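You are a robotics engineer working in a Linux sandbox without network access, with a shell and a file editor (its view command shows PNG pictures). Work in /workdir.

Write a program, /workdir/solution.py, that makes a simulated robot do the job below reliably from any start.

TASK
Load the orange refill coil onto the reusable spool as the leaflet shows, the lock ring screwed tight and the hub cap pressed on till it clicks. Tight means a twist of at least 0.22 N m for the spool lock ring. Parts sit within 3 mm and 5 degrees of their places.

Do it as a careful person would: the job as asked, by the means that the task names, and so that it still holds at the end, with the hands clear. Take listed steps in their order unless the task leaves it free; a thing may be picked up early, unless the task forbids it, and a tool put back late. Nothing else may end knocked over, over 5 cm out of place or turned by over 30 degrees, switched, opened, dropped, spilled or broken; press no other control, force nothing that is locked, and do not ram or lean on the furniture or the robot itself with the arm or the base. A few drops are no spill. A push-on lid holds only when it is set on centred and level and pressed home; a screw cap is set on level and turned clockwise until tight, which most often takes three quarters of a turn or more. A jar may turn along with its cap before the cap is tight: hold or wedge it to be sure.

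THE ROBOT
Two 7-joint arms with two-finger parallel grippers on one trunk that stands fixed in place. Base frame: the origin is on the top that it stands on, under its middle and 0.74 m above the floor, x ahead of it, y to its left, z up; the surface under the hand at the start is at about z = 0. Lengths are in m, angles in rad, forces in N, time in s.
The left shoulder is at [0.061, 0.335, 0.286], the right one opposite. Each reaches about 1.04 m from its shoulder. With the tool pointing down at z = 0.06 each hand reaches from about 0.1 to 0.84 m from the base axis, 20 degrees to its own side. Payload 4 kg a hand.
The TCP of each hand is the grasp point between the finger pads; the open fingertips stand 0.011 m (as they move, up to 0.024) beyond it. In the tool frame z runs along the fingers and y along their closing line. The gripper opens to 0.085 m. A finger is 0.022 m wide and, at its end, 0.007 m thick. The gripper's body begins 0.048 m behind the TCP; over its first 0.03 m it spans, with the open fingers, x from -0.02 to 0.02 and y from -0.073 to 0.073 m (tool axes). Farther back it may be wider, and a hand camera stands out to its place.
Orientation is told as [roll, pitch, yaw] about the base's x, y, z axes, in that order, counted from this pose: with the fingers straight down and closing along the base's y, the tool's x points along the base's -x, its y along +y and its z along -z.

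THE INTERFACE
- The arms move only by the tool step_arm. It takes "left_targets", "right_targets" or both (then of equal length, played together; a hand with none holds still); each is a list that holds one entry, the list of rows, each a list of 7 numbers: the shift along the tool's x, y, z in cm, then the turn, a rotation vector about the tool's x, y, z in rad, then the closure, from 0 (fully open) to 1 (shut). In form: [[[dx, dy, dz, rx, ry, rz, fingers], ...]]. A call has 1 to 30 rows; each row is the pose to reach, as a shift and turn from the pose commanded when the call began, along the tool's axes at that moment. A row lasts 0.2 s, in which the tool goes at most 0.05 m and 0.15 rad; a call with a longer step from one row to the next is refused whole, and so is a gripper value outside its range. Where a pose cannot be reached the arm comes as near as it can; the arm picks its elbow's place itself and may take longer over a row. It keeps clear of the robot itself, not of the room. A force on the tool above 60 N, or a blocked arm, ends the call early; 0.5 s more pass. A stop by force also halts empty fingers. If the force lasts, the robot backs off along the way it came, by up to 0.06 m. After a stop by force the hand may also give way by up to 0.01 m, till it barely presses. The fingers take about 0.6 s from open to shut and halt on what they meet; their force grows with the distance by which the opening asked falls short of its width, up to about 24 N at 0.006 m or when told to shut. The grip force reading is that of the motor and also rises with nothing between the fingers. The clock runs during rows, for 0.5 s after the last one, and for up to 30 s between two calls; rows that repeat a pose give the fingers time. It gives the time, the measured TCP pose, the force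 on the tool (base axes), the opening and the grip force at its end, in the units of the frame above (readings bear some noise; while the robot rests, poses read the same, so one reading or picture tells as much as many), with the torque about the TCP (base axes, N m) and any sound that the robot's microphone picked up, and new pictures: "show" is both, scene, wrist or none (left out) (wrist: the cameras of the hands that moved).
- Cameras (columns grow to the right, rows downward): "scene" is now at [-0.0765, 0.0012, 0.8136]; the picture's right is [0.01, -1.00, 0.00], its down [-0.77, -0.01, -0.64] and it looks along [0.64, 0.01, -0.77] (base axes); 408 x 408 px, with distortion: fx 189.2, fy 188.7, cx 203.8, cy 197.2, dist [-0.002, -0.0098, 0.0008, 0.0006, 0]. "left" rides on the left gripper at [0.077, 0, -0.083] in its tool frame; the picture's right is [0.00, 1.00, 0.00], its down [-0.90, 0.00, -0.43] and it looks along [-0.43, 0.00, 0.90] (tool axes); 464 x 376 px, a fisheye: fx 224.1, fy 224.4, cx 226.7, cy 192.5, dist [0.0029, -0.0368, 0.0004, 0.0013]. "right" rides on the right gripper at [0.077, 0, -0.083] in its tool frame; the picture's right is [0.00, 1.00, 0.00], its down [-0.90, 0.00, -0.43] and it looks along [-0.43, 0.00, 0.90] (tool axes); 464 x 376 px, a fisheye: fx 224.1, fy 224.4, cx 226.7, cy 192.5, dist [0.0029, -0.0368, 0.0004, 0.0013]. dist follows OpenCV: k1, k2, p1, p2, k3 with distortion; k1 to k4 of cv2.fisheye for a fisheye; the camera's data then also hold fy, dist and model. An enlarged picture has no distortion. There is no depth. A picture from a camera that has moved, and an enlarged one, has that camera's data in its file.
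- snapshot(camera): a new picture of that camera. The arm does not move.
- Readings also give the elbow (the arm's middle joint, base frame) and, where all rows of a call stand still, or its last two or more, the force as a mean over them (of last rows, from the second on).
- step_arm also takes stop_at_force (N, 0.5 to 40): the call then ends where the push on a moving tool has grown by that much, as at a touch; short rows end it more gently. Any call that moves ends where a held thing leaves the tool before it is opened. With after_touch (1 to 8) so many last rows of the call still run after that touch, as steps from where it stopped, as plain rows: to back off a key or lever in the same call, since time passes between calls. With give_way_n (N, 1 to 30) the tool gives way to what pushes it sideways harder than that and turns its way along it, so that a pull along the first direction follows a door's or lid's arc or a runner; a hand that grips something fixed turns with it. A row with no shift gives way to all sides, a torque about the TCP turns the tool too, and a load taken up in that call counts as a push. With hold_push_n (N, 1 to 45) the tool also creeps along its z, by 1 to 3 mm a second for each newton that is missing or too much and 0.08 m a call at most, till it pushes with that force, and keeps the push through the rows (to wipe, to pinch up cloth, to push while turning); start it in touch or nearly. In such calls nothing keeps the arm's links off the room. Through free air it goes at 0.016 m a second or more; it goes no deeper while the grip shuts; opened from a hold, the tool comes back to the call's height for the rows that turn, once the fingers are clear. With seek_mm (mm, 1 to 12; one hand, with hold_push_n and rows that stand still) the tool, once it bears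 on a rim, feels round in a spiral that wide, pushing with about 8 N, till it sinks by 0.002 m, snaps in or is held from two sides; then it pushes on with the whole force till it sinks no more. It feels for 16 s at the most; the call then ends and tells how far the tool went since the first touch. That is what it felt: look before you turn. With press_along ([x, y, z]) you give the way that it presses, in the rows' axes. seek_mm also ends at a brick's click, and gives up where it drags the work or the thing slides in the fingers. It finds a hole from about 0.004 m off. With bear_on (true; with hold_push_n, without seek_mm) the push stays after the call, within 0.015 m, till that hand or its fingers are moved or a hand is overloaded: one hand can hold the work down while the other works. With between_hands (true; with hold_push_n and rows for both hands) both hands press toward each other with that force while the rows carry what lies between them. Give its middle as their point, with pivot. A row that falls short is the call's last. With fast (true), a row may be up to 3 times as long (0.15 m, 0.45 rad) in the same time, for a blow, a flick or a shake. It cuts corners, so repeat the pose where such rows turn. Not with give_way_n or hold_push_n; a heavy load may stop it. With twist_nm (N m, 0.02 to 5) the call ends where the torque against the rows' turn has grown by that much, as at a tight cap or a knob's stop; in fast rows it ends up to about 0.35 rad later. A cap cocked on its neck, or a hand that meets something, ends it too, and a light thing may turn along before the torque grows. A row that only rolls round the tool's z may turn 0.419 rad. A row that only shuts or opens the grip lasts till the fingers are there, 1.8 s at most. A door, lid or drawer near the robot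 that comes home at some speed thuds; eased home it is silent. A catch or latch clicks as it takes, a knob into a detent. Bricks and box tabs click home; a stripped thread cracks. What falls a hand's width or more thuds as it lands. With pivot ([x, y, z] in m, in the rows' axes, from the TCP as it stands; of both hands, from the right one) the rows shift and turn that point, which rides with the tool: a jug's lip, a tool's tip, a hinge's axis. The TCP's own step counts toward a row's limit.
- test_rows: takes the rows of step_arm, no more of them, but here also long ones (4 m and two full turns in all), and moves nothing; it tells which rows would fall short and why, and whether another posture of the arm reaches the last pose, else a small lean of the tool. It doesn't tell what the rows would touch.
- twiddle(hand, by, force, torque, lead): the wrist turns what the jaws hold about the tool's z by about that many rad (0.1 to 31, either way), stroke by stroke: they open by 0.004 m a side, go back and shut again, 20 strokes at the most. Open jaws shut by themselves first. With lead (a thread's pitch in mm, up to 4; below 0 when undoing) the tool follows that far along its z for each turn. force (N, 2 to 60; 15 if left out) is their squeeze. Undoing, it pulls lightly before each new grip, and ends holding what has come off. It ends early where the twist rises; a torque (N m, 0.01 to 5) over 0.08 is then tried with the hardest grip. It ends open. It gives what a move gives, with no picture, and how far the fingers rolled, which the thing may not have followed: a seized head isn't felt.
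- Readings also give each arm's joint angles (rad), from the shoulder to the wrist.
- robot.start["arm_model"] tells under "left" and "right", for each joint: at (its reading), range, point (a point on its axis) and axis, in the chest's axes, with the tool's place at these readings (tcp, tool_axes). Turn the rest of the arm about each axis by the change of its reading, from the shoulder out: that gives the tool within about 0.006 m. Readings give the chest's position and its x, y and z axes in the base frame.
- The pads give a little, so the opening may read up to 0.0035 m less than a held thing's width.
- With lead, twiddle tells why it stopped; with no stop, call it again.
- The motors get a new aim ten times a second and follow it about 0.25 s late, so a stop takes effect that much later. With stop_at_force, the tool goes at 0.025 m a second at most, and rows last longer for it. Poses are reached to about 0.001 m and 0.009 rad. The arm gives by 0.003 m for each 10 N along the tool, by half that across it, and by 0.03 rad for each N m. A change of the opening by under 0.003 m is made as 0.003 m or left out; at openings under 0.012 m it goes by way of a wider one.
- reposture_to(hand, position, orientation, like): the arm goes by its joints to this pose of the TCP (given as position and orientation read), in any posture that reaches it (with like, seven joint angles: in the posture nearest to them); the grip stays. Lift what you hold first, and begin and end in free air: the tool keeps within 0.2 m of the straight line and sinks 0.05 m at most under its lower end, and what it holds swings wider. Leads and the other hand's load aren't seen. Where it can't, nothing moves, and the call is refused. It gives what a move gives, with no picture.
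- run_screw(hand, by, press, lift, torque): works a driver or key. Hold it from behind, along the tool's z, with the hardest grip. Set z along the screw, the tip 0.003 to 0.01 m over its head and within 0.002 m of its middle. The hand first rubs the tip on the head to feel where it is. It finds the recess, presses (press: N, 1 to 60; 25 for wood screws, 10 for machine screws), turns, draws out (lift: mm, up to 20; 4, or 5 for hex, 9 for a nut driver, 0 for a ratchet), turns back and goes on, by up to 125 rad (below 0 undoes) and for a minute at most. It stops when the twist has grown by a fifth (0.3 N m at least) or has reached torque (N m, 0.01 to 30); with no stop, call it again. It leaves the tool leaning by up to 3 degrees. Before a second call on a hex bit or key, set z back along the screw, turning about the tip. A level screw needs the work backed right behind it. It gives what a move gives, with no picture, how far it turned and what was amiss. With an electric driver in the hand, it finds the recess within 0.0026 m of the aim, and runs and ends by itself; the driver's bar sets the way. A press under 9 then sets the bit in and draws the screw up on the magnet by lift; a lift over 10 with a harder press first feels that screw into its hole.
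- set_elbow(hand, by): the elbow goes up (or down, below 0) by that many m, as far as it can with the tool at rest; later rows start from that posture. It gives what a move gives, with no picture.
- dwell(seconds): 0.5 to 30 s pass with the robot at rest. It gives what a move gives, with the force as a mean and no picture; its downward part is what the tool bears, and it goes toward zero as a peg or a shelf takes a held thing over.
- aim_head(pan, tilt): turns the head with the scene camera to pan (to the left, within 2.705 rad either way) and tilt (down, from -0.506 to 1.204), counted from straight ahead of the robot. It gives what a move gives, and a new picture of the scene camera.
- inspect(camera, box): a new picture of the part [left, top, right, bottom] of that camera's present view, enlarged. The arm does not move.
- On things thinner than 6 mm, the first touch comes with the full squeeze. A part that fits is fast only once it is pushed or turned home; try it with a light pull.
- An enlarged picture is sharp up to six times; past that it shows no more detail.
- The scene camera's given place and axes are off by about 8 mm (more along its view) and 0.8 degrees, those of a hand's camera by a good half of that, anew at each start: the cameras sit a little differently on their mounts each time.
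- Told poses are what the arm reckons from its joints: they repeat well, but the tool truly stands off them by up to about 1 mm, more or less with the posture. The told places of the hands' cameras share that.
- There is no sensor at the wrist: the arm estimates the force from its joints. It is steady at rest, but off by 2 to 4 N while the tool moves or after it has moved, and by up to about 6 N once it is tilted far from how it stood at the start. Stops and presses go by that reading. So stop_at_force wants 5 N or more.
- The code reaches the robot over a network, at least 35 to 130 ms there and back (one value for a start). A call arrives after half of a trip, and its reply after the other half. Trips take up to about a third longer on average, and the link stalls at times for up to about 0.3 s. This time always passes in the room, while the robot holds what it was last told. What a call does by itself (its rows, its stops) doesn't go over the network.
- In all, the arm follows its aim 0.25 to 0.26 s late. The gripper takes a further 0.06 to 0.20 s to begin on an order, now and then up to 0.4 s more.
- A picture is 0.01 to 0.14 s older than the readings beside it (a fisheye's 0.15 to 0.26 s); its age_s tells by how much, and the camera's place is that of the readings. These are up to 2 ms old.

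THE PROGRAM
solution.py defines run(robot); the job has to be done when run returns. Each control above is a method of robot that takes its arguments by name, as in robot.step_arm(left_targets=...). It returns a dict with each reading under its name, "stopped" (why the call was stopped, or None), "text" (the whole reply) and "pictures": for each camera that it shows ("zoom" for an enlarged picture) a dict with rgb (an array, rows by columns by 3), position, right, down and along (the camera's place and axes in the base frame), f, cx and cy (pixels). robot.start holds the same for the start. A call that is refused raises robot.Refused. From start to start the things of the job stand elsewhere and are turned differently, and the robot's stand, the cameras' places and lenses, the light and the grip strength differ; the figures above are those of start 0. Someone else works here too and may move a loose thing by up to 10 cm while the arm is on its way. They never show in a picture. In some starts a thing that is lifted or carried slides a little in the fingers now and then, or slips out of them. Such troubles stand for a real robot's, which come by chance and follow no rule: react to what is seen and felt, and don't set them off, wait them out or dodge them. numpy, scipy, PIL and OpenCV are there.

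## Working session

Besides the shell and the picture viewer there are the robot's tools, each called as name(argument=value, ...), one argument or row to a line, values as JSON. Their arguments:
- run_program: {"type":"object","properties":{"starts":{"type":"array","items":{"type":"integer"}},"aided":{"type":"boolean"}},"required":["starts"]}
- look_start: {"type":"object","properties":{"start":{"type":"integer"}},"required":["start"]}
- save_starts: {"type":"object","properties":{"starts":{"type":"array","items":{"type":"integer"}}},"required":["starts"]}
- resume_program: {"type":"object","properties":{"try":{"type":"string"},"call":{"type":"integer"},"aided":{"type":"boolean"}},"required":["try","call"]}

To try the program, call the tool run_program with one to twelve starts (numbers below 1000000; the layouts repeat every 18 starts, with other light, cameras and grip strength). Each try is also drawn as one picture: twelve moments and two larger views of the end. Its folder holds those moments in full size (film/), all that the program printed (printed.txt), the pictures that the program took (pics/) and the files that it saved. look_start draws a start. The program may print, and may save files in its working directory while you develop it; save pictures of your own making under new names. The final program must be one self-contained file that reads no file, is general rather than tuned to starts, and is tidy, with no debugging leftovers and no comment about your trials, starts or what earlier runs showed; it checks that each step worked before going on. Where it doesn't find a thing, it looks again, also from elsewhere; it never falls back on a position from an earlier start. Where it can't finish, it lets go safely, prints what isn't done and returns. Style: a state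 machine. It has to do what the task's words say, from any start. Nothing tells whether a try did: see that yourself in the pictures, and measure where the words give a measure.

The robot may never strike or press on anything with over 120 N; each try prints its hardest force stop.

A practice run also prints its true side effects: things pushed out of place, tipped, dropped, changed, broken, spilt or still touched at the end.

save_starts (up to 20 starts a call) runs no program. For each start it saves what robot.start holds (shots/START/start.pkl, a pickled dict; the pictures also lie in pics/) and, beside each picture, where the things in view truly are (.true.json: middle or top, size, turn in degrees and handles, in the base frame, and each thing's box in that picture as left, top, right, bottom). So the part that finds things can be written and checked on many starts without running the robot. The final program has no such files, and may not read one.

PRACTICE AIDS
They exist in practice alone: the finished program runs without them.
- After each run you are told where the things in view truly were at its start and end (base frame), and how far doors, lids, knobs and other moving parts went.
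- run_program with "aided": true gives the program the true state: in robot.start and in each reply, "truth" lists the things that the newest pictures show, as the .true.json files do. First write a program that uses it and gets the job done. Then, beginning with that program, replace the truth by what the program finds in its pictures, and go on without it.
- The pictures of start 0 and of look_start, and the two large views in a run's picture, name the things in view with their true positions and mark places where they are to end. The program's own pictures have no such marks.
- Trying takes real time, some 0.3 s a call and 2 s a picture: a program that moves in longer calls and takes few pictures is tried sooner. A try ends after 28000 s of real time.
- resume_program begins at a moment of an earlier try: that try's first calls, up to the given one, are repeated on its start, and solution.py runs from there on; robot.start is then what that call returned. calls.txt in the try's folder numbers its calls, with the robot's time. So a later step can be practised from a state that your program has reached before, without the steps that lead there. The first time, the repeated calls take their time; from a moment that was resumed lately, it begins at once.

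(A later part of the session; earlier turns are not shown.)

```bash
cd /workdir/dev && cat p3_task.py
```

```text
# ---------------------------------------------------------------- the job

TRIES = 12              # setbacks borne for one part
PITCH = 0.0025          # of the lock ring's thread
TIGHT = 0.22            # N m
TWIST = 0.35            # N m to which the lock ring is run down, to be sure of that
HARDEST_PRESS = 52      # N
SHIFTS = [frame(circle(0.002, 0, angle)) for angle in np.radians([0, 180, 90, 270])]
SWEEP = [np.array((x, y, 0)) for y in (0.2, 0.45, -0.2, -0.45) for x in (0.48, 0.68)]


class Refill:
    """The job as a state machine: each state is a method that returns the next one, or raises Setback."""

    def __init__(self, robot):
        self.link = Link(robot)
        self.left, self.right = Hand(self.link, 'left'), Hand(self.link, 'right')
        self.hand = self.right
        self.scene_lens = None
        self.scene_error = np.zeros(3)
        self.spool = self.board = None      # poses
        self.todo = list(STEPS)
        self.setbacks = 0                   # with the present part
        self.spots = []                     # where it is still to be looked for
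        self.clutter = []                   # (part, pose) of what lies about
        self.place = self.views = None      # its pose, and the pictures that gave it
        self.grip = None                    # its pose in the hand
        self.seat = None                    # its pose on the spool
        self.tight = False                  # whether the lock ring was felt to be so

    def run(self):
        state = self.begin
        while state:
            try:
                state = state()
            except Setback as setback:
                self.setbacks += 1
                print(f'{self.part.name}: {setback}')
                state = self.recover if self.setbacks < TRIES else self.finish

    @property
    def part(self):
        return self.todo[0]

    def stack(self, with_body=True):
        """The spool with the parts that are fitted so far."""
        solids = [(radius, bottom + part.seat, top + part.seat)
                  for part in STEPS if part not in self.todo for radius, bottom, top in part.solids]
        return Stack(self.spool, solids + list(BODY.solids if with_body else ()))

    def begin(self):
        for hand in (self.right, self.left):
            self.hand = hand
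            hand.unwind()
        return self.find_spool

    # ------------------------------------------------------------ looking

    def overview(self):
        """Two pictures of the table from the head, with the arms out of the way."""
        for hand in (self.hand, self.left, self.right):
            hand.park()
        if self.scene_lens is None:
            self.scene_lens = self.link.call('aim_head', pan=0.0, tilt=0.85)['pictures']['scene']
        (x0, y0), (x1, y1) = WORK_AREA
        views = []
        for ys in ((y0, 0.12), (-0.12, y1)):
            pixels = View(self.scene_lens).project(np.array([(x, y, 0) for x in (x0, x1) for y in ys]))
            view = View(self.link.enlarge('scene', self.scene_lens, pixels))
            view.base = frame(-self.scene_error) @ view.base
            views.append(view)
        return views

    def find_spool(self):
        """Finds the spool body, and with it how each hand's camera sits on its mount."""
        views = self.overview()
        wheels = [pose[:3, 3] for pose in ranked(found for view in views for found in find_wheels(view, WORK_AREA))]
        sweep = [np.array((0.52, y, BOARD_TOP)) for y in (0, 0.15, -0.15)]
        for spot in sorted(wheels[:3], key=lambda middle: abs(middle[1])) + sweep:
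            self.hand = self.left
            body = self.calibrate(spot)
            if body is not None:
                break
        else:
            raise Setback('the spool body is not to be seen')
        self.left.park()
        self.hand = self.right
        body = self.calibrate(body[:3, 3])
        if body is None:
            raise Setback('the right hand does not see the spool body')
        seen = [middle for middle in wheels if apart(middle, body[:3, 3]) < 0.04]
        if seen:
            self.scene_error = self.scene_error + (seen[0] - body[:3, 3]) * (1, 1, 0)
        self.board = min((body, body @ spin(math.pi)), key=lambda board: self.brightness(views, apply(board, RAILS)))
        self.spool, self.setbacks = body, 0
        return self.find_part

    def brightness(self, views, points):
        """Of the darkest strip near some points in pictures from the head."""
        view = max(views, key=lambda view: view.shows(points).sum())
        return min(sample(view.rgb, view.project(points + side * Y)).mean() for side in np.arange(-0.03, 0.03, 0.003))

    def calibrate(self, middle):
        """The pose of the spool body if it stands near middle, from pictures that the hand takes all round it."""
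        hand, fits = self.hand, []
        for twist, aside in ((-1.6, 0), (0, 0), (1.6, 0), (0.8, 0.06)):
            over = hand.upright((*middle[:2], 0.15), hand.side * twist) @ frame(-aside * X)
            hand.go(over) if fits else hand.travel(over)
            wheels = [] if fits else ranked(find_wheels(hand.wide_view(), around(middle, 0.09)))
            middle = min((pose[:3, 3] for pose in wheels), key=lambda point: apart(point, middle), default=middle)
            view = hand.close_view(middle + circle(0.078, 0.02, ROUND))
            wheels = ranked(find_wheels(view, around(middle, 0.04)))
            if not wheels:
                return None
            heading = (fits[0].pose if fits else wheels[0])[:3, 0]
            found = fit(BODY, max((wheels[0] @ spin(a) for a in SPOKES - SPOKES[0]), key=lambda g: g[:3, 0] @ heading), [view])
            if not found.good or not fits and best_fit(FLANGE, wheels[:1], [view]).quality > found.quality:
                return None
            fits.append(found)
            middle = found.pose[:3, 3]
        body, miss = calibrate(hand, fits, frame((*middle[:2], BOARD_TOP)) @ spin(math.atan2(heading[1], heading[0])))
        views = [found.matches[0].view for found in fits]
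        return best_turn(BODY, body, views, np.radians([-60, 0, 60])) if miss < 0.0005 else None

    def sightings(self, views, part, area):
        """Rough poses of what may be a part, the likeliest first. The leaflet's drawings do not count."""
        if part is FLANGE:
            found = [item for view in views for item in find_wheels(view, area)]
        else:
            ring = [(RING.radius + 0.003, RING.seat - 0.003, RING.seat + RING.height + 0.003)]
            ignored = Stack(self.spool, ring if part is CAP and RING not in self.todo else [])
            found = [item for view in views for item in find_blobs(view, part, area, ignored)]
        poses = []
        for pose in ranked(found):
            if self.into_leaflet(pose[:3, 3]) < -0.01 and all(apart(pose[:3, 3], other[:3, 3]) > 0.03 for other in poses):
                poses.append(pose)
        return poses

    def note_clutter(self, views, area):
        """Brings the list of loose parts up to date within an area."""
        def inside(pose):
            return np.all(pose[:2, 3] > area[0]) and np.all(pose[:2, 3] < area[1])
        self.clutter = [(part, pose) for part, pose in self.clutter if part in self.todo[1:] and not inside(pose)]
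        self.clutter += [(part, pose) for part in self.todo[1:] for pose in self.sightings(views, part, area)[:2]
                         if apart(pose[:3, 3], self.spool[:3, 3]) > 0.05]

    def find_part(self):
        """Lists where to look for the next part: where the head sees it, on the spool, then all over the table."""
        views = self.overview()
        self.note_clutter(views, WORK_AREA)
        spots = [pose[:3, 3] for pose in self.sightings(views, self.part, WORK_AREA)[:3]]
        self.spots = spots + [self.spool[:3, 3]] + SWEEP
        return self.measure_part

    def look_down(self, point, twist):
        near_spool = apart(point, self.spool[:3, 3]) < 0.13
        self.hand.opening = FULL_OPENING
        self.hand.travel(self.hand.upright((*point[:2], TRAVEL_HEIGHT + 0.03 * near_spool), twist))

    def other_twist(self):
        """A twist from which the hand's camera looks from another side."""
        twist = self.hand.twist()
        return twist - math.copysign(1.4, twist)

    def guesses_near(self, view, point):
        """Rough poses of the part near a point."""
        poses = self.sightings([view], self.part, around(point, 0.13))
        poses.sort(key=lambda pose: apart(pose[:3, 3], point))
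        if apart(point, self.spool[:3, 3]) > 0.16:
            return poses[:1]
        if self.part is FLANGE:
            return ranked(find_leaning_wheels(view, point))[:8] + poses[:1]
        return poses[:1]

    def measure_part(self):
        """Looks at the next spot from two sides, and fits the part to the pictures."""
        if not self.spots:
            raise Setback('it is not to be seen')
        part, spot = self.part, self.spots.pop(0)
        hand = self.left if spot[1] > self.spool[1, 3] + 0.02 else self.right
        if hand is not self.hand:
            self.hand.park()
            self.hand = hand
        views, guesses = [], []
        while len(views) < 2:
            self.look_down(spot, self.other_twist() if views else np.clip(hand.twist(), -1.2, 1.2))
            wide = hand.wide_view()
            guesses.append(self.guesses_near(wide, spot))
            if not guesses[-1]:
                return self.measure_part
            self.note_clutter([wide], around(spot, 0.15))
            views.append(hand.close_view(part.middle(guesses[-1][0]) + 1.5 * (surface(part.solids) - Z * part.height / 2)))
            spot = guesses[-1][0][:3, 3]
        if part is FLANGE:
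            guesses = guesses[0] + guesses[1]
        else:
            middle = crossing([view.eye for view in views], [part.middle(poses[0]) for poses in guesses])
            guesses = [part.centred(middle, axes) for axes in leanings(0.52, math.pi / 2)]
        found = best_fit(part, guesses, views, self.stack())
        if not found.good:
            return self.measure_part
        self.place, self.views = found.pose, views
        return self.check if self.on_its_way_home(found.pose) else self.pick

    def on_its_way_home(self, pose):
        """Whether the part is on the spool so that it need not be taken off again."""
        off = inverse(self.nearest_seat(pose)) @ pose
        most = {RING: 0.010, CAPSULE: 0.03, CAP: 0.006}.get(self.part, 0.0025)
        keyed = self.part is not FLANGE or off[0, 0] > math.cos(0.087)
        return apart(self.part.middle(off), 0 * Z) < 0.003 and tilt(off) < 0.087 and -0.004 < off[2, 3] < most and keyed

    def seats(self):
        count = self.part.order or 36
        return [self.spool @ frame(self.part.seat * Z) @ spin(2 * math.pi * k / count) for k in range(count)]

    def nearest_seat(self, pose):
        return max(self.seats(), key=lambda seat: seat[:3, 0] @ pose[:3, 0])

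    def survey(self):
        """Looks at the spool from two sides, and finds where it stands now."""
        views = []
        while len(views) < 2:
            self.look_down(self.spool[:3, 3], self.other_twist() if views else np.clip(self.hand.twist(), -1.6, 1.6))
            views.append(self.hand.close_view(apply(self.spool, surface([(0.072, 0, 0.07)]))))
        hider = self.stack(with_body=False)
        hider.solids += [(r, bottom + self.part.seat, top + self.part.seat) for r, bottom, top in self.part.solids]
        found = steady_fit(UNDER_COIL if FLANGE in self.todo else UNDER_FLANGE, self.spool, views, hider)
        if found.good:
            level = frame((*found.pose[:2, 3], BOARD_TOP), turn(swing(found.pose[:3, 2], Z)) @ found.pose[:3, :3])
            self.spool = level if tilt(found.pose) < 0.03 else found.pose
        return views

    # ------------------------------------------------------------ keeping clear

    def into_leaflet(self, points):
        """How far points reach into the room of the leaflet's stand, which leans back from the board's near edge."""
        x, y, z = np.moveaxis(points, -1, 0)
        return np.minimum(np.minimum(self.board[0, 3] - 0.16 - 0.2 * z - x, 0.3 - np.abs(y)), 0.28 - z)

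    def obstacles(self, middle, reach):
        """Points on the spool, the rails and the other loose parts within reach of middle."""
        points = [apply(self.spool, surface(self.stack().solids)), apply(self.board, RAILS)]
        points += [apply(pose, surface(part.solids)) for part, pose in self.clutter
                   if apart(pose[:3, 3], self.part.middle(self.place)) > 0.025]
        points = np.concatenate(points)
        return points[apart(points, middle) < reach]

    def ground(self, points):
        on_board = np.all(np.abs(apply(inverse(self.board), points)[..., :2]) < np.add(BOARD_HALF, 0.002), -1)
        return BOARD_TOP * on_board

    def crowding(self, points, obstacles):
        """A cost that grows as points come near the obstacles, the board, the table or the leaflet."""
        low = points[points[:, 2] < obstacles[:, 2].max(initial=0) + 0.02]
        gaps = low[:, None] - obstacles
        room = math.sqrt(np.min(gaps[..., 0] ** 2 + gaps[..., 1] ** 2 + np.maximum(gaps[..., 2], 0) ** 2, initial=1))
        above = np.min(points[:, 2] - self.ground(points))
        return (1000 * max(0, 0.004 - room) + 30 * max(0, 0.02 - room) + 1000 * max(0, 0.0015 - above)
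                + 200 * max(0, self.into_leaflet(points).max() + 0.01))

    def strain(self, tool):
        """A cost for poses that the wrist takes badly."""
        twist, lean = self.hand.twist_and_lean(tool)
        return 0.05 * abs(twist - self.hand.twist()) + 20 * max(0, abs(twist) - WRIST_SPAN) + 1.5 * lean @ lean

    def best_reachable(self, options, what):
        """The cheapest of some (cost, tool pose, ...) that the arm can take."""
        options = sorted(options, key=lambda option: option[0])
        tried = []
        for option in options:
            tool = option[1]
            if all(np.linalg.norm(turn_vector(tool[:3, :3].T @ other[:3, :3])) > 0.2 for other in tried):
                if self.hand.reaches(self.hand.way_to(tool @ frame(-0.04 * Z)) + [tool]):
                    return option
                tried.append(tool)
            if len(tried) > 30:
                break
        raise Setback(f'the arm finds no way to {what}')

    # ------------------------------------------------------------ taking and carrying

    def grips(self, pose):
        """Costs and tool poses, in the part's frame, of the ways to take it.

        A part is taken along its axis. One that leans far or lies on its side may be
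        taken aslant; it is then stood upright and taken again.
        """
        part, reach = self.part, finger_reach(self.part.grip_width)
        level = math.atan2(pose[2, 1], pose[2, 0])
        for side in (-1, 1) if part.grip_offset else (0,):
            for angle in level + np.radians(np.arange(0, 360, 10)):
                on_slot = 3 * max(0, abs(math.sin(angle)) - 0.7) * (part is FLANGE)
                for share in (1, 0.7):
                    height = part.height - share * part.grip_depth + reach
                    yield on_slot + 2 * (1 - share), spin(angle) @ frame((0, side * part.grip_offset, height), POINTING_DOWN)
            if tilt(pose) > 0.25 and part in (RING, CAPSULE, CAP):
                for angle in (level, level + math.pi):
                    for slant in np.radians([a for a in range(-90, 91, 10) if a]):
                        for beyond in (0.008, 0.004):
                            pads = spin(angle) @ frame(Z * max(part.height / 2, part.height - 0.014), turn(slant * Y))
                            yield 2 + 1.5 * slant ** 2 - 100 * beyond, pads @ frame((reach - beyond) * Z, POINTING_DOWN)

    def choose_grip(self):
        part = self.part
        obstacles = self.obstacles(self.place[:3, 3], 0.3)
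        closed, opened = hand_points(part.grip_width), hand_points(part.grip_width + 0.010)
        outside = np.concatenate([closed, opened, opened - 0.02 * Z])
        options = []
        for pose in (self.place, part.turned_over(self.place))[:1 + part.ends_alike]:
            for cost, grip in self.grips(pose):
                tool = pose @ grip
                if tool[2, 2] < -0.45:
                    options.append((cost + self.strain(tool) + self.crowding(apply(tool, outside), obstacles), tool, pose))
        _, tool, self.place = self.best_reachable(options, 'take it')
        return inverse(self.place) @ tool

    def pick(self):
        """Comes close, looks once more, and takes the part."""
        part, hand = self.part, self.hand
        grip = self.choose_grip()
        hand.opening = part.grip_width + 0.012
        hand.travel(self.place @ grip @ frame(-0.04 * Z), within=0.0015)
        view = hand.close_view(part.middle(self.place) + 1.2 * (apply(self.place, surface(part.solids)) - part.middle(self.place)))
        if not fit(part, self.place, [view], FINE[1:], hider=self.stack()).good:
            raise Setback('it is no longer where it was seen')
        self.place = fit(part, self.place, self.views + [view], FINE, hider=self.stack()).pose
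        tool = self.place @ grip
        if not hand.glide(tool, step=0.01, stop_at_force=10) or hand.lag > 0.003:
            raise Setback('the fingers met something on their way to it')
        hand.grasp(part.grip_width)
        self.grip = inverse(hand.pose) @ self.place
        hand.go(raised(hand.aim, 0.02), step=0.01)
        return self.carry if angle_between(self.grip[:3, 2], -Z) < 0.15 else self.lay_down

    def measure_grip(self):
        """Finds how the part sits in the fingers now: it may have slid."""
        part, hand = self.part, self.hand
        guess = hand.pose @ self.grip
        middle = part.middle(guess)
        views = [hand.close_view(middle + (1 + 0.01 / part.radius) * (apply(guess, surface(part.solids)) - middle))]
        found = steady_fit(part, guess, views)
        if not found.good:
            raise Setback('it has shifted in the fingers')
        self.grip = inverse(hand.pose) @ found.pose

    def carry_to(self, goal):
        """Takes the part to a tool pose, well clear of what lies under the way but no higher than that."""
        hand = self.hand
        points = np.concatenate([hand_points(hand.width), apply(self.grip, surface(self.part.solids))])
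        start, lifts = hand.aim, []
        height = min(start[2, 3], goal[2, 3])
        poses = [raised(pose, height - pose[2, 3]) for pose in [start] + hand.path([goal], 0.02)]
        for pose in poses:
            swept = apply(pose, points)
            obstacles = self.obstacles(pose[:3, 3], 0.2)
            over = (obstacles[:, 2] - swept[:, None, 2])[apart(swept[:, None], obstacles) < 0.025]
            lifts.append(max(0, over.max(initial=-1) + 0.01, BOARD_TOP + 0.025 - swept[:, 2].min()))
        lifts[0], lifts[-1] = max(lifts[0], start[2, 3] - height), max(lifts[-1], goal[2, 3] - height)
        lifts = [max(lift - 0.012 * max(0, abs(k - i) - 1) for k, lift in enumerate(lifts)) for i in range(len(lifts))]
        hand.go(*(raised(pose, lift) for pose, lift in zip(poses, lifts)), goal, step=0.025)

    def over_seat(self, height):
        return self.seat @ frame(height * Z) @ inverse(self.grip)

    def carry(self):
        """Brings the part over the hub, turned as it is to sit."""
        part, hand = self.part, self.hand
        wanted = np.clip(hand.twist(), 0 if part is RING else -1.2, 1.2)
        self.seat = min(self.seats(), key=lambda seat: abs(hand.twist(seat @ inverse(self.grip)) - wanted))
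        clear = max(top for _, _, top in self.stack().solids) + 0.010 - part.seat
        self.carry_to(self.over_seat(clear))
        self.measure_grip()
        hand.go(self.over_seat(clear - 0.004), within=0.001)
        return {COIL: self.fit_coil, FLANGE: self.fit_flange, RING: self.fit_ring,
                CAPSULE: self.fit_capsule, CAP: self.fit_cap}[part]

    def lay_down(self):
        """Stands the held part upright on a free spot of the board."""
        part, hand = self.part, self.hand
        now = (hand.pose @ self.grip)[:3, 3]
        obstacles = self.obstacles(now, 1.0)
        spots = apply(self.board, [(x, y, 0) for x in np.linspace(-1, 1, 5) * (BOARD_HALF[0] - part.radius - 0.02)
                                   for y in np.linspace(-1, 1, 15) * (BOARD_HALF[1] - part.radius - 0.02)])
        spots = sorted((spot for spot in spots if hand.side * (spot[1] - self.board[1, 3]) > 0), key=lambda spot: apart(spot, now)
                       + 10 * max(0, part.radius + 0.06 - apart(obstacles, spot).min()))[:3]
        outside, options = hand_points(hand.width + 0.012), []
        for rank, spot in enumerate(spots):
            for angle in np.radians(np.arange(0, 360, 15)):
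                tool = frame(spot) @ spin(angle) @ inverse(self.grip)
                points = apply(tool, outside)
                short = max(0, BOARD_TOP + 0.002 - points[:, 2].min())
                options.append((0.2 * rank + self.strain(tool) + self.crowding(points + short * Z, obstacles), raised(tool, short)))
        _, tool = self.best_reachable(options, 'put it down')
        self.carry_to(raised(tool, 0.02))
        hand.glide(tool, step=0.004, stop_at_force=10)
        self.spots = [(hand.pose @ self.grip)[:3, 3]]
        hand.let_go()
        hand.withdraw()
        return self.measure_part

    # ------------------------------------------------------------ fitting

    def lower(self, height, step=0.004):
        """Lowers the part toward a height over its seat, and tells how far over the seat it has come to be."""
        self.hand.glide(self.over_seat(height), step=step, stop_at_force=12)
        return (inverse(self.seat) @ self.hand.pose @ self.grip)[2, 3]

    def work_in(self, height, tries):
        """Lowers the part to height. Where it stands on an edge, it is eased off that by small shifts and turns."""
        seat = self.seat
        for nudge in [np.eye(4)] + tries:
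            self.seat = seat @ nudge
            if self.lower(height) < height + 0.0022:
                return
        raise Setback('it does not go on')

    def height_for_tips(self, tips):
        """How high over its seat the part is when the fingertips are at a height over the spool's underside."""
        ends = np.array([(x, 0, finger_reach(self.hand.width)) for x in (-0.011, 0.011)])
        return tips - self.part.seat - apply(inverse(self.grip), ends)[:, 2].min()

    def over_hub(self, height):
        """The tool's pose on the spool's axis, with the wrist turned as it is now."""
        axes = turn(swing(Z, self.spool[:3, 2])) @ self.hand.upright(0 * Z, self.hand.twist())[:3, :3]
        return frame(apply(self.spool, height * Z), axes)

    def fit_coil(self):
        """The inner finger has no room beside the neck, so the coil is started on the drum and slides down the rest."""
        hand = self.hand
        self.work_in(max(0, self.height_for_tips(0.0705)), SHIFTS)
        outward = -math.copysign(0.001, self.grip[1, 3]) * Y
        hand.held_width, hand.opening = None, hand.width + 0.0035
        hand.play([hand.aim @ frame(outward)] * 3)
        hand.withdraw()
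        return self.check

    def fit_flange(self):
        self.work_in(0.026, SHIFTS)
        self.work_in(0.007, [spin(angle) for angle in (0.035, -0.035, 0.07, -0.07)])
        if self.lower(-0.002) > 0.0025:
            raise Setback('it does not go down on the keys')
        self.hand.let_go()
        self.hand.withdraw()
        return self.check

    def fit_ring(self):
        """Sets the ring level on the thread and starts it by a quarter turn."""
        hand = self.hand
        self.work_in(0.009, SHIFTS)
        self.lower(0.004)
        hand.play([self.seat @ frame((0.004 - PITCH * angle / (2 * math.pi)) * Z) @ spin(-angle) @ inverse(self.grip)
                   for angle in np.linspace(0, math.pi / 2, 15)])
        self.place = hand.pose @ self.grip
        hand.let_go()
        return self.tighten

    def tighten(self):
        """Runs the ring down its thread, then turns on with the hardest grip and feels the twist."""
        hand = self.hand
        gap = max(0, (inverse(self.spool) @ self.place)[2, 3] - RING.seat)
        height = RING.seat + gap + RING.height - RING.grip_depth + 0.001 + finger_reach(RING.grip_width)
        tool = self.over_hub(height)
        hand.opening = RING.grip_width + 0.012
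        hand.go(raised(tool, max(0, hand.aim[2, 3] - tool[2, 3])), tool, step=0.02, within=0.001)
        to_go = 2 * math.pi * (gap + 0.003) / PITCH
        while to_go > 0.5:
            reply = self.link.call('twiddle', hand=hand.name, by=min(to_go, 31), force=20, torque=TWIST, lead=1000 * PITCH)
            hand.aim = hand.pose
            to_go = 0 if reply['stopped'] else to_go - max(reply['fingers rolled'], 1)
        hand.play([hand.aim @ spin(angle) for angle in np.linspace(0, -hand.read('joint angles')[6], 20)[1:]])
        hand.set_opening(0.0)
        twists = []
        for _ in range(7):
            hand.play([hand.aim @ spin(0.03), hand.aim @ spin(0.06)])
            twists.append(hand.read('wrist_torque')[2])
        hand.let_go()
        self.tight = np.mean(twists[2:]) - hand.read('wrist_torque')[2] > TIGHT + 0.03
        hand.withdraw()
        return self.check

    def fit_capsule(self):
        self.work_in(BODY.height - CAPSULE.seat - 0.005, SHIFTS)
        self.lower(max(0, self.height_for_tips(BODY.height + 0.0015)))
        self.hand.let_go(0.006)
        self.hand.withdraw()
        return self.check

    def fit_cap(self):
        self.work_in(0.006, SHIFTS)
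        self.lower(-0.001, step=0.002)
        self.hand.let_go()
        self.hand.withdraw()
        return self.press

    @property
    def clicked(self):
        return 'snap' in self.link.heard or 'click' in self.link.heard

    def press(self):
        """Presses on the middle of the part's top with shut fingers, harder and harder till it is home."""
        part, hand = self.part, self.hand
        home = self.over_hub(part.seat + part.height + finger_reach(0))
        above = raised(home, 0.035 if part is CAPSULE else 0.012)
        hand.opening = 0.0
        hand.travel(above, within=0.001)
        resting = hand.read('force')[2]
        for depth in np.arange(0.004, -0.04, -0.004):
            moved = hand.glide(raised(home, depth), step=0.002)
            push, gap = hand.read('force')[2] - resting, hand.pose[2, 3] - home[2, 3]
            if not moved or push > HARDEST_PRESS - 6 or push > 10 and gap < 0.002 and (self.clicked or part is CAPSULE):
                break
        hand.go(above, step=0.01)
        return self.check

    def check(self):
        """Looks whether the part sits at its place, and chooses what is to be done next."""
        part = self.part
        views = self.survey()
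        seat = self.seats()[0]
        if part.order:
            found = best_fit(part, [seat, raised(seat, 0.012)], views, self.stack())
        else:
            heights = {RING: (0, 0.007), CAPSULE: (0, 0.008, 0.016, 0.024), CAP: (0, 0.003)}[part]
            fits = [steady_fit(part, raised(seat, height), views, self.stack()) for height in heights]
            found = better([item for item in fits if self.on_its_way_home(item.pose)] or fits)
        self.place = found.pose
        if not (found.good and coloured(part, found.pose, views) and self.on_its_way_home(found.pose)):
            state = self.find_part
        elif (inverse(seat) @ found.pose)[2, 3] > 0.0025 or not {RING: self.tight, CAP: self.clicked}.get(part, True):
            state = self.tighten if part is RING else self.press
        else:
            self.todo.pop(0)
            self.setbacks, self.link.heard = 0, ''
            return self.find_part if self.todo else self.finish
        self.setbacks += 1
        return state if self.setbacks < TRIES else self.finish

    # ------------------------------------------------------------ setbacks and the end

    def free_hand(self):
        """Puts down what the hand holds, and draws it away."""
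        hand = self.hand
        if hand.held_width:
            hand.withdraw()
            self.lay_down()
        else:
            hand.set_opening(hand.width + 0.008)
            hand.withdraw()

    def recover(self):
        """Frees the hand, and goes on from what the spool looks like now."""
        self.free_hand()
        return self.begin if self.spool is None else self.check

    def finish(self):
        if self.todo:
            with suppress(Setback):
                self.free_hand()
        for hand in (self.hand, self.left, self.right):
            with suppress(Setback):
                hand.park()
        print('not done: ' + ', '.join(part.name for part in self.todo) if self.todo else 'the spool is loaded')


def run(robot):
    Refill(robot).run()
```

```bash
cd /workdir/dev && cat hooks.py x_drop.py build.sh resume.py lg.sh st.sh off.py; ls ../runs 2>/dev/null | head -80; ls /workdir
```

```text
# ---- development hooks
import pickle, traceback, sys, copy, time, os
np.set_printoptions(precision=4, suppress=True, linewidth=200)
_SHOWN, _FITS, _JOB, _N, _STATES, _TRUTH = [], [], [], [0], {}, {}
import builtins
_LOG = open('log.txt', 'w') if __name__ != 'offline' else None
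def print(*a, **k):
    line = ' '.join(map(str, a)); _LOG.write(line + '\n'); _LOG.flush()
    if not line.startswith((' ', '#', '==')): builtins.print(f'[{_N[0]}]', line)
def log(*a): print('#', *[round(float(x), 4) if isinstance(x, (float, np.floating)) else x for x in a])
def _true(name):
    t = [t for k, t in _TRUTH.items() if name in k]
    return 'TRUE %s yaw %s tilt %s' % (t[0]['centre'], t[0]['yaw'], t[0]['tilt']) if t else ''
def show(tag, part, f):
    log(tag, part.name, describe(f.pose), 'mid', part.middle(f.pose).round(4), 'q %.2f' % f.quality, f'[{len(_SHOWN)}]', _true(part.name))
    if f.matches: _SHOWN.append(overlay(part, f, -1, f'{tag} {len(_SHOWN)}'))
_call = Link.call
def _logged(self, control, **a):
    _N[0] += 1
    r = _call(self, control, **a)
    hs = [h for h in ('left', 'right') if h + '_targets' in a and control != 'test_rows' or a.get('hand') == h]
    if control == 'test_rows' and 'every' not in r['text']: print('  ', _N[0], 'test', r['text'][:110])
    for h in hs:
        extra = [l for l in r['text'].split('\n') if not l.startswith(('time_s', 'left_', 'right_', 'chest', 'head p', 'left joints', 'right joints'))]
        opts = {k: v for k, v in a.items() if not k.endswith('targets') and k != 'hand'}
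        print(f'  {_N[0]} {control[:5]} {h[0]} t={r["time_s"]}', r[h + '_position'], r[h + '_orientation'], 'F', r[h + '_force'], 'T', r[h + '_wrist_torque'], 'w', r[h + '_grip_width'], 'q3 %.1f q7 %.1f ez %.2f' % (r[h + '_joint angles'][2], r[h + '_joint angles'][6], r[h + '_elbow'][2]), opts or '', extra or '')
    if 'heard' in r['text']: print('heard', r['text'].split('heard')[1].split('\n')[0])
    for t in r.get('truth') or []: _TRUTH[t['name']] = t
    return r
Link.call = _logged
_vinit = View.__init__
def _view(self, picture, hand=None):
    _vinit(self, picture, hand)
    if _JOB:
        self.number = len(_FITS)
        _FITS.append(dict(call=_N[0], pic=picture, base=self.base, hand=hand and hand.name, mount=hand and hand.mount, width=hand and hand.width, truth=dict(_TRUTH), state=_JOB[0].now, part=_JOB[0].todo and _JOB[0].part.name, spool=_JOB[0].spool, grip=_JOB[0].grip))
View.__init__ = _view
_fit, _best, _DEPTH, _LAST = fit, best_fit, [0], []
def fit(part, *a, **k):
    f = _fit(part, *a, **k)
    if not _DEPTH[0]: _LAST.append((sys._getframe(1).f_code.co_name, part, f))
    return f
def best_fit(part, *a, **k):
    _DEPTH[0] += 1; t = time.process_time()
    try: f = _best(part, *a, **k)
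    finally: _DEPTH[0] -= 1
    if sys._getframe(1).f_code.co_name != 'calibrate': show('best %.1fs' % (time.process_time() - t), part, f)
    return f
_steady = steady_fit
def steady_fit(part, *a, **k):
    _DEPTH[0] += 1
    try: f = _steady(part, *a, **k)
    finally: _DEPTH[0] -= 1
    who = sys._getframe(1).f_code.co_name
    if who in ('check', '<listcomp>'): _LAST.append((who, part, f))
    else: show(who, part, f)
    return f
def _after(name, pickf):
    old = getattr(Refill, name)
    def new(self, *a, **k):
        _LAST.clear()
        try: return old(self, *a, **k)
        finally:
            for item in pickf(self, list(_LAST)): show(name, item[1], item[2])
            _LAST.clear()
    new.__name__ = name
    setattr(Refill, name, new)
_after('pick', lambda j, L: L[:1])
_after('check', lambda j, L: [i for i in L if i[2].pose is j.place])
_reach = Refill.best_reachable
def _reach2(self, options, what):
    o = _reach(self, options, what); log(what, 'cost %.2f of best %.2f' % (o[0], min(x[0] for x in options)), 'twist, lean', self.hand.twist_and_lean(o[1])); return o
Refill.best_reachable = _reach2
def _state_of(job):
    d = {k: v for k, v in job.__dict__.items() if k not in ('link', 'left', 'right', 'hand', 'todo', 'clutter', 'views')}
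    d['todo'] = [STEPS.index(p) for p in job.todo]; d['clutter'] = [(STEPS.index(p), T) for p, T in job.clutter]; d['hand'] = job.hand.name
    d['views'] = job.views and [v.number for v in job.views]
    for h in (job.left, job.right): d[h.name] = {k: v for k, v in h.__dict__.items() if k not in ('link', 'lens')}
    return copy.deepcopy(d)
def _wrap_state(name):
    old = getattr(Refill, name)
    def new(self):
        self.now = name
        print(f'== {name} ({self.todo and self.part.name}) after call {_N[0]}')
        _STATES[_N[0]] = _state_of(self)
        return old(self)
    new.__name__ = name
    setattr(Refill, name, new)
for _name in 'begin find_spool find_part measure_part pick carry lay_down turn_over fit_coil fit_flange fit_ring tighten fit_capsule fit_cap press check recover finish'.split():
    if hasattr(Refill, _name): _wrap_state(_name)
def restore(robot, folder, call):
    d = pickle.load(open(f'/workdir/runs/{folder}/states.pkl', 'rb'))[call] if not isinstance(folder, bytes) else pickle.loads(folder)
    _N[0] = call + 3
    pics = {h: robot.snapshot(camera=h)['pictures'][h] for h in ('left', 'right')}
    r = robot.dwell(seconds=0.5)
    class R:
        start = {**r, 'pictures': pics}
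        def __getattr__(s, k): return getattr(robot, k)
    job = Refill(R())
    for h in (job.left, job.right): h.__dict__.update(d.pop(h.name))
    d['todo'] = [STEPS[i] for i in d['todo']]; d['clutter'] = [(STEPS[i], T) for i, T in d['clutter']]; d['hand'] = getattr(job, d['hand']); d['views'] = []
    job.__dict__.update(d)
    return job
def make_job(robot): return Refill(robot)
def run(robot):
    job = make_job(robot); job.now = getattr(job, 'now', ''); _JOB.append(job)
    try:
        job.run()
    except Exception:
        print('CRASH', traceback.format_exc())
    if _SHOWN: sheet(_SHOWN, 'fits.png', 8, 235)
    pickle.dump(_FITS, open('views.pkl', 'wb')); pickle.dump(_STATES, open('states.pkl', 'wb'))
    print('SUMMARY', job.todo and job.part.name, 'time', job.link.readings['time_s'])

# ---- practice: let each part go once, late on its way to the spool
_RNG = np.random.default_rng()
_DROPPED = set()
_carry_to = Refill.carry_to
def _dropping(self, goal):
    if self.now != 'carry' or self.part in _DROPPED: return _carry_to(self, goal)
    _DROPPED.add(self.part)
    hand = self.hand
    def go(*goals, step=0.035, within=0):
        poses = hand.path(goals, step)
        d = [apart((p @ self.grip)[:3, 3], self.spool[:3, 3]) for p in poses]
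        want = _RNG.uniform(0, 0.075 + self.part.radius)
        k = max(1, next(i for i, x in enumerate(d) if x <= want + 0.001) - 1)
        first = max(0, k - 12)
        if first: hand.play(poses[:first])
        rows = (poses + [poses[-1]] * 3)[first:k + 3]
        t = hand.targets(rows)
        for r in t[hand.name + '_targets'][0][k - first:]: r[6] = 1 - (hand.width + 0.008) / FULL_OPENING
        self.link.call('step_arm', **t)
        hand.aim, hand.held_width, hand.opening = hand.pose, None, hand.width
        self.link.call('dwell', seconds=1.5)
        r = self.link.call('snapshot', camera='scene')
        t = [x for x in r['truth'] if self.part.name in x['name']]
        print('DROP', self.part.name, 'at %.3f' % want, 'lands', t and ('%.3f from spool' % apart(t[0]['centre'], self.spool[:3, 3]), t[0]['centre'], 'tilt', t[0]['tilt']))
        raise Setback('let go')
    hand.go = go
    try: _carry_to(self, goal)
    finally: del hand.go
Refill.carry_to = _dropping
#!/bin/bash
cd /workdir/dev
if [ "$1" = clean ]; then cat p1_vision.py p2_arm.py p3_task.py > ../solution.py
else cat p1_vision.py p2_arm.py p3_task.py devtools.py hooks.py $1 > ../solution.py; fi
python3 -m py_compile ../solution.py && rm -rf ../__pycache__
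# usage: resume.py run call [state] [extra.py]  -> builds solution.py that goes on from that state
import sys,pickle,subprocess
run,call=sys.argv[1],int(sys.argv[2])
d=pickle.load(open(f'/workdir/runs/{run}/states.pkl','rb'))[call]
if d.get('scene_lens'): d['scene_lens']['rgb']=d['scene_lens']['rgb'].shape
state=sys.argv[3] if len(sys.argv)>3 and sys.argv[3]!='-' else d['now']
extra=open(sys.argv[4]).read() if len(sys.argv)>4 else ''
open('/workdir/dev/x_resume.py','w').write(f'''
def make_job(robot):
    job = restore(robot, {pickle.dumps(d)!r}, {call})
    if job.scene_lens: job.scene_lens['rgb'] = np.zeros(job.scene_lens['rgb'], np.uint8)
    real = job.begin
    def first():
        job.begin = real
        return getattr(job, {state!r})
    job.begin = first
    return job
'''+extra)
subprocess.run(['/workdir/dev/build.sh','x_resume.py'])
print('resume',run,call,state)
#!/bin/bash
# compact log: lg.sh run from to
sed -E 's/ q3 .* ez [0-9.]+//; s/step_ //; s/; the commanded pose[^]]*//; s/\((left|right) hand\)//; s/the force on the tool changed by as much as was asked/FORCE/; s/stop_at_force/saf/' /workdir/runs/$1/log.txt | awk -v a=${2:-0} -v b=${3:-99999} '$1 ~ /^[0-9]+$/ {n=$1} n>=a && n<=b' | cut -c1-230
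#!/bin/bash
# states, fits, setbacks, sounds only
/workdir/dev/lg.sh "$@" | grep -E "^(==|#|[a-zA-Z])|heard|left the tool|FORCE|blocked|twidd|test" | grep -v "^== \(check\|carry\|find_part\|pick\|fit_\)" | sed -E 's/ mid \[[^]]*\]//; s/spool body/body/; s/desiccant //; s/refill //' | cut -c1-${W:-170}
# offline helpers: from off import *
import pickle, types, glob, sys, time, os
_d='/workdir/dev/'
exec(''.join(open(_d+f).read() for f in ('p1_vision.py','p2_arm.py','p3_task.py','devtools.py')))
np.set_printoptions(precision=4, suppress=True, linewidth=200)
def load(run): return pickle.load(open(f'/workdir/runs/{run}/views.pkl','rb'))
def mk(d):
    h=d['hand'] and types.SimpleNamespace(pose=d['base'],width=d['width'],mount=d['mount'])
    v=View(d['pic'],h)
    if not h: v.base=d['base']
    return v
def truth(d,name): return next((t for k,t in d['truth'].items() if name in k),None)
def part_of(name): return next(p for p in STEPS if p.name==name)
002_start0
003_start0
004_start0
005_start6
006_start6
007_start0
008_start13
008_start14
009_start1
009_start6
010_start6
011_start6
012_start0
012_start1
012_start13
012_start6
013_start10
013_start11
013_start12
013_start14
013_start15
013_start2
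013_start3
013_start4
013_start5
013_start7
013_start8
013_start9
015_start100
015_start101
015_start102
015_start103
015_start104
015_start105
015_start106
015_start108
015_start116
015_start16
015_start17
015_start8
dev
pics
runs
shots
solution.py
start0
```

```bash
cd /workdir/dev && cat devtools.py; for r in 116 108 17 102 103 105; do echo "--- $r"; grep -E "DROP top|no way" ../runs/015_start$r/printed.txt | head -3; done; ./st.sh 015_start116 | head -60
```

```text
from PIL import Image, ImageDraw
def overlay(part, f, k=0, text=''):
    m = f.matches[k]; view = m.view
    im = Image.fromarray(view.lens['rgb']).convert('RGB'); d = ImageDraw.Draw(im)
    eye = apply(inverse(f.pose), view.eye)
    for u in view.project(apply(f.pose, edges_seen(part, eye)[:, 0])): d.point(tuple(u), fill=(255, 0, 255))
    for u, r in zip(m.pixels, m.misses(f.pose)):
        d.ellipse([u[0] - .7, u[1] - .7, u[0] + .7, u[1] + .7], fill=(0, 255, 0) if abs(r) < 0.00035 else (255, 0, 0))
    d.text((2, 12), f'{part.name} q={f.quality:.2f} {text}', fill=(255, 255, 0))
    return im
def describe(T):
    return '[%.4f %.4f %.4f] tilt %.2f (%.2f %.2f) yaw %.2f' % (*T[:3, 3], math.degrees(angle_between(T[:3, 2], Z)), *np.degrees(T[:2, 2]), math.degrees(math.atan2(T[1, 0], T[0, 0])))
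def sheet(ims, out, cols=4, size=None):
    if size: ims = [im.resize((size, size * im.height // im.width), Image.LANCZOS) for im in ims]
    w = max(i.width for i in ims); h = max(i.height for i in ims)
    W = Image.new('RGB', (w * min(cols, len(ims)), h * ((len(ims) + cols - 1) // cols)))
    for k, im in enumerate(ims): W.paste(im, ((k % cols) * w, (k // cols) * h))
    W.save(out)
--- 116
[96] DROP top flange at 0.048 lands ('0.067 from spool', [0.526, -0.005, 0.056], 'tilt', 39)
[128] top flange: the arm finds no way to take it
[160] top flange: the arm finds no way to take it
--- 108
[97] DROP top flange at 0.034 lands ('0.066 from spool', [0.545, 0.089, 0.056], 'tilt', 40)
[130] top flange: the arm finds no way to take it
[162] top flange: the arm finds no way to take it
--- 17
[97] DROP top flange at 0.020 lands ('0.059 from spool', [0.542, 0.081, 0.057], 'tilt', 40)
[128] top flange: the arm finds no way to take it
[159] top flange: the arm finds no way to take it
--- 102
[98] DROP top flange at 0.074 lands ('0.089 from spool', [0.499, 0.061, 0.046], 'tilt', 28)
[131] top flange: the arm finds no way to take it
[164] top flange: the arm finds no way to take it
--- 103
[97] DROP top flange at 0.053 lands ('0.061 from spool', [0.54, 0.132, 0.056], 'tilt', 39)
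[129] top flange: the arm finds no way to take it
[161] top flange: the arm finds no way to take it
--- 105
[162] DROP top flange at 0.066 lands ('0.089 from spool', [0.553, 0.061, 0.046], 'tilt', 28)
[195] top flange: the arm finds no way to take it
[227] top flange: the arm finds no way to take it
== begin (coil) after call 0
== find_spool (coil) after call 4
== measure_part (coil) after call 31
# best 2.0s coil [0.5908 -0.2731 0.0089] tilt 0.45 (-0.30 -0.34) yaw 104.95 q 0.74 [0] TRUE [0.59, -0.274, 0.03] yaw -45.0 tilt 0
# take it cost 0.00 of best 0.00 twist, lean (0.5538973194692005, array([ 0.0059, -0.0052,  0.    ]))
# pick coil [0.5904 -0.2733 0.0090] tilt 0.43 (-0.07 -0.42) yaw 105.07 q 0.73 [1] TRUE [0.59, -0.274, 0.05] yaw -45.0 tilt 0
DROP coil at 0.032 lands ('0.020 from spool', [0.5, -0.086, 0.082], 'tilt', 40)
coil: let go
== recover (coil) after call 47
# survey body [0.5104 -0.0689 0.0085] tilt 0.00 (-0.00 -0.00) yaw -0.19 q 0.31 [2] TRUE [0.51, -0.07, 0.048] yaw 90.0 tilt 0
# best 0.1s coil [0.5029 -0.0783 0.0215] tilt 5.01 (4.03 2.95) yaw 0.13 q 0.12 [3] TRUE [0.5, -0.086, 0.082] yaw -53.0 tilt 40
== measure_part (coil) after call 56
# best 2.0s coil [0.5074 -0.0739 0.0661] tilt 40.63 (-19.23 -31.96) yaw 97.76 q 0.66 [4] TRUE [0.5, -0.086, 0.082] yaw -53.0 tilt 40
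# take it cost 0.86 of best 0.86 twist, lean (1.7837595692206358, array([ 0.6075, -0.3656,  0.    ]))
# pick coil [0.5070 -0.0743 0.0656] tilt 40.23 (-18.66 -31.95) yaw 97.73 q 0.84 [5] TRUE [0.501, -0.088, 0.102] yaw -54.0 tilt 40
# measure_grip coil [0.5099 -0.0701 0.0959] tilt 0.14 (0.09 0.11) yaw -2.82 q 0.67 [6] TRUE [0.51, -0.071, 0.117] yaw -153.0 tilt 0
# survey body [0.5103 -0.0704 0.0088] tilt 0.00 (-0.00 -0.00) yaw -0.15 q 0.98 [7] TRUE [0.51, -0.071, 0.048] yaw 90.0 tilt 0
# best 0.3s coil [0.5106 -0.0703 0.0127] tilt 0.51 (-0.51 -0.10) yaw -0.04 q 0.78 [8] TRUE [0.51, -0.071, 0.034] yaw -150.0 tilt 0
== measure_part (top flange) after call 81
# best 0.2s top flange [0.5565 0.1402 0.0170] tilt 0.14 (0.12 0.08) yaw 13.23 q 0.82 [9] TRUE [0.557, 0.14, 0.024] yaw -76.0 tilt 0
# take it cost 0.04 of best 0.04 twist, lean (0.17238478143998925, array([-0.0014,  0.0021,  0.    ]))
# pick top flange [0.5559 0.1404 0.0168] tilt 0.06 (0.06 0.01) yaw 13.17 q 0.88 [10] TRUE [0.558, 0.141, 0.044] yaw -76.0 tilt 0
DROP top flange at 0.048 lands ('0.067 from spool', [0.526, -0.005, 0.056], 'tilt', 39)
top flange: let go
== recover (top flange) after call 96
# survey body [0.5100 -0.0703 0.0098] tilt 0.00 (0.00 -0.00) yaw -0.15 q 0.52 [11] TRUE [0.51, -0.071, 0.048] yaw 90.0 tilt 0
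# best 0.1s top flange [0.5116 -0.0699 0.0412] tilt 17.08 (-10.63 -13.05) yaw -0.32 q 0.15 [12] TRUE [0.526, -0.005, 0.056] yaw -81.0 tilt 39
== measure_part (top flange) after call 105
# best 1.0s top flange [0.5256 -0.0086 0.0498] tilt 38.49 (9.05 34.49) yaw 0.03 q 0.82 [13] TRUE [0.526, -0.005, 0.056] yaw -81.0 tilt 39
   112 test right hand would fall short: row 12, 13, 14, 15, 16, 17, 18 (row 12: joint 6 at its end (1 is at the shoulder)
   113 test right hand would fall short: row 8, 9, 10, 11 (row 8: joint 6 at its end (1 is at the shoulder); short by 0.00
   114 test right hand would fall short: row 9, 10, 11, 12, 13, 14, 15 (row 9: joint 6 at its end (1 is at the shoulder); 
   115 test right hand would fall short: row 7, 8, 9, 10 (row 7: joint 6 at its end (1 is at the shoulder); short by 0.007
   116 test right hand would fall short: row 6, 7, 8, 9, 10, 11 (row 6: joint 6 at its end (1 is at the shoulder); short b
   117 test right hand would fall short: row 7, 8, 9, 10 (row 7: joint 6 at its end (1 is at the shoulder); short by 0.007
   118 test right hand would fall short: row 5, 6, 7, 8, 9, 10 (row 5: joint 6 at its end (1 is at the shoulder); short by
   119 test right hand would fall short: row 8, 9, 10, 11, 12 (row 8: joint 6 at its end (1 is at the shoulder); short by 
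   120 test right hand would fall short: row 11, 12, 13, 14, 15, 16, 17 (row 11: joint 6 at its end (1 is at the shoulder)
   121 test right hand would fall short: row 7, 8, 9, 10, 11, 12 (row 7: joint 6 at its end (1 is at the shoulder); short 
   122 test right hand would fall short: row 9, 10, 11, 12, 13, 14, 15 (row 9: joint 6 at its end (1 is at the shoulder); 
   123 test right hand would fall short: row 9, 10, 11, 12, 13 (row 9: joint 6 at its end (1 is at the shoulder); short by
   124 test right hand would fall short: row 10, 11, 12, 13, 14 (row 10: joint 6 at its end (1 is at the shoulder); short 
   125 test right hand would fall short: row 9, 10, 11, 12, 13 (row 9: joint 6 at its end (1 is at the shoulder); short by
   126 test right hand would fall short: row 10, 11, 12, 13, 14, 15 (row 10: joint 6 at its end (1 is at the shoulder); sh
   127 test right hand would fall short: row 10, 11, 12, 13, 14 (row 10: joint 6 at its end (1 is at the shoulder); short 
   128 test right hand would fall short: row 12, 13, 14, 15, 16, 17 (row 12: joint 6 at its end (1 is at the shoulder); sh
top flange: the arm finds no way to take it
== recover (top flange) after call 128
# survey body [0.5099 -0.0705 0.0086] tilt 0.00 (-0.00 0.00) yaw -0.15 q 0.66 [14] TRUE [0.51, -0.071, 0.048] yaw 90.0 tilt 0
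# best 0.1s top flange [0.5129 -0.0686 0.0400] tilt 15.07 (-10.25 -10.81) yaw -0.43 q 0.13 [15] TRUE [0.526, -0.005, 0.056] yaw -81.0 tilt 39
== measure_part (top flange) after call 137
# best 1.0s top flange [0.5255 -0.0084 0.0503] tilt 38.70 (9.13 34.64) yaw -0.02 q 0.82 [16] TRUE [0.526, -0.005, 0.056] yaw -81.0 tilt 39
   144 test right hand would fall short: row 11, 12, 13, 14, 15, 16, 17, 18 (row 11: joint 6 at its end (1 is at the shoul
   145 test right hand would fall short: row 7, 8, 9, 10, 11 (row 7: joint 6 at its end (1 is at the shoulder); short by 0
   146 test right hand would fall short: row 9, 10, 11, 12, 13, 14, 15 (row 9: joint 6 at its end (1 is at the shoulder); 
   147 test right hand would fall short: row 7, 8, 9, 10 (row 7: joint 6 at its end (1 is at the shoulder); short by 0.008
   148 test right hand would fall short: row 6, 7, 8, 9, 10, 11 (row 6: joint 6 at its end (1 is at the shoulder); short b
   149 test right hand would fall short: row 7, 8, 9, 10 (row 7: joint 6 at its end (1 is at the shoulder); short by 0.008
   150 test right hand would fall short: row 5, 6, 7, 8, 9, 10 (row 5: joint 6 at its end (1 is at the shoulder); short by
   151 test right hand would fall short: row 8, 9, 10, 11, 12 (row 8: joint 6 at its end (1 is at the shoulder); short by 
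```

```bash
cd /workdir/dev && ls ../runs/015_start116 ../runs/015_start116/film; cat ../runs/015_start*/printed.txt | grep DROP
```

```text
../runs/015_start116:
calls.txt
film
film.png
fits.png
log.txt
pics
printed.txt
solution.py
states.pkl
views.pkl

../runs/015_start116/film:
00_0s.png
01_17s.png
02_44s.png
03_61s.png
04_78s.png
05_96s.png
06_124s.png
07_147s.png
08_185s.png
09_221s.png
10_281s.png
11_329s.png
[47] DROP refill coil at 0.122 lands ('0.132 from spool', [0.564, -0.09, 0.03], 'tilt', 0)
[100] DROP top flange at 0.133 lands ('0.161 from spool', [0.53, 0.188, 0.022], 'tilt', 5)
[152] DROP lock ring at 0.046 lands ('0.037 from spool', [0.53, 0.06, 0.078], 'tilt', 41)
[227] DROP desiccant capsule at 0.079 lands ('0.111 from spool', [0.509, -0.079, 0.035], 'tilt', 0)
[279] DROP hub cap at 0.003 lands ('0.112 from spool', [0.511, -0.08, 0.018], 'tilt', 0)
[47] DROP refill coil at 0.070 lands ('0.071 from spool', [0.542, -0.034, 0.058], 'tilt', 34)
[120] DROP top flange at 0.097 lands ('0.132 from spool', [0.513, 0.168, 0.021], 'tilt', 4)
[172] DROP lock ring at 0.047 lands ('0.115 from spool', [0.57, 0.134, 0.015], 'tilt', 180)
[46] DROP refill coil at 0.089 lands ('0.102 from spool', [0.494, -0.117, 0.032], 'tilt', 2)
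[98] DROP top flange at 0.074 lands ('0.089 from spool', [0.499, 0.061, 0.046], 'tilt', 28)
[47] DROP refill coil at 0.059 lands ('0.058 from spool', [0.527, 0.025, 0.067], 'tilt', 54)
[97] DROP top flange at 0.053 lands ('0.061 from spool', [0.54, 0.132, 0.056], 'tilt', 39)
[47] DROP refill coil at 0.004 lands ('0.006 from spool', [0.509, 0.024, 0.066], 'tilt', 18)
[98] DROP top flange at 0.112 lands ('0.132 from spool', [0.568, 0.149, 0.016], 'tilt', 0)
[153] DROP lock ring at 0.036 lands ('0.128 from spool', [0.556, 0.15, 0.015], 'tilt', 180)
[90] DROP refill coil at 0.087 lands ('0.086 from spool', [0.544, -0.099, 0.033], 'tilt', 3)
[162] DROP top flange at 0.066 lands ('0.089 from spool', [0.553, 0.061, 0.046], 'tilt', 28)
[47] DROP refill coil at 0.094 lands ('0.103 from spool', [0.537, -0.07, 0.032], 'tilt', 2)
[99] DROP top flange at 0.120 lands ('0.133 from spool', [0.579, 0.143, 0.016], 'tilt', 0)
[153] DROP lock ring at 0.084 lands ('0.102 from spool', [0.521, 0.131, 0.015], 'tilt', 0)
[219] DROP desiccant capsule at 0.076 lands ('0.092 from spool', [0.528, -0.059, 0.035], 'tilt', 0)
[273] DROP hub cap at 0.078 lands ('0.095 from spool', [0.505, -0.065, 0.018], 'tilt', 0)
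[47] DROP refill coil at 0.069 lands ('0.090 from spool', [0.497, -0.059, 0.033], 'tilt', 3)
[97] DROP top flange at 0.034 lands ('0.066 from spool', [0.545, 0.089, 0.056], 'tilt', 40)
[47] DROP refill coil at 0.032 lands ('0.020 from spool', [0.5, -0.086, 0.082], 'tilt', 40)
[96] DROP top flange at 0.048 lands ('0.067 from spool', [0.526, -0.005, 0.056], 'tilt', 39)
[47] DROP refill coil at 0.095 lands ('0.109 from spool', [0.53, -0.076, 0.032], 'tilt', 2)
[97] DROP top flange at 0.140 lands ('0.150 from spool', [0.591, 0.157, 0.02], 'tilt', 4)
[164] DROP lock ring at 0.072 lands ('0.081 from spool', [0.518, 0.111, 0.032], 'tilt', 40)
[269] DROP desiccant capsule at 0.033 lands ('0.107 from spool', [0.532, -0.074, 0.024], 'tilt', 90)
[349] DROP hub cap at 0.065 lands ('0.139 from spool', [0.51, -0.109, 0.018], 'tilt', 180)
[47] DROP refill coil at 0.094 lands ('0.108 from spool', [0.522, -0.077, 0.032], 'tilt', 2)
[97] DROP top flange at 0.020 lands ('0.059 from spool', [0.542, 0.081, 0.057], 'tilt', 40)
[47] DROP refill coil at 0.108 lands ('0.113 from spool', [0.543, -0.178, 0.032], 'tilt', 2)
[98] DROP top flange at 0.132 lands ('0.154 from spool', [0.544, 0.08, 0.021], 'tilt', 5)
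[153] DROP lock ring at 0.058 lands ('0.091 from spool', [0.528, 0.019, 0.017], 'tilt', 4)
[257] DROP desiccant capsule at 0.059 lands ('0.151 from spool', [0.515, -0.227, 0.024], 'tilt', 90)
[337] DROP hub cap at 0.092 lands ('0.101 from spool', [0.502, -0.177, 0.018], 'tilt', 0)
```

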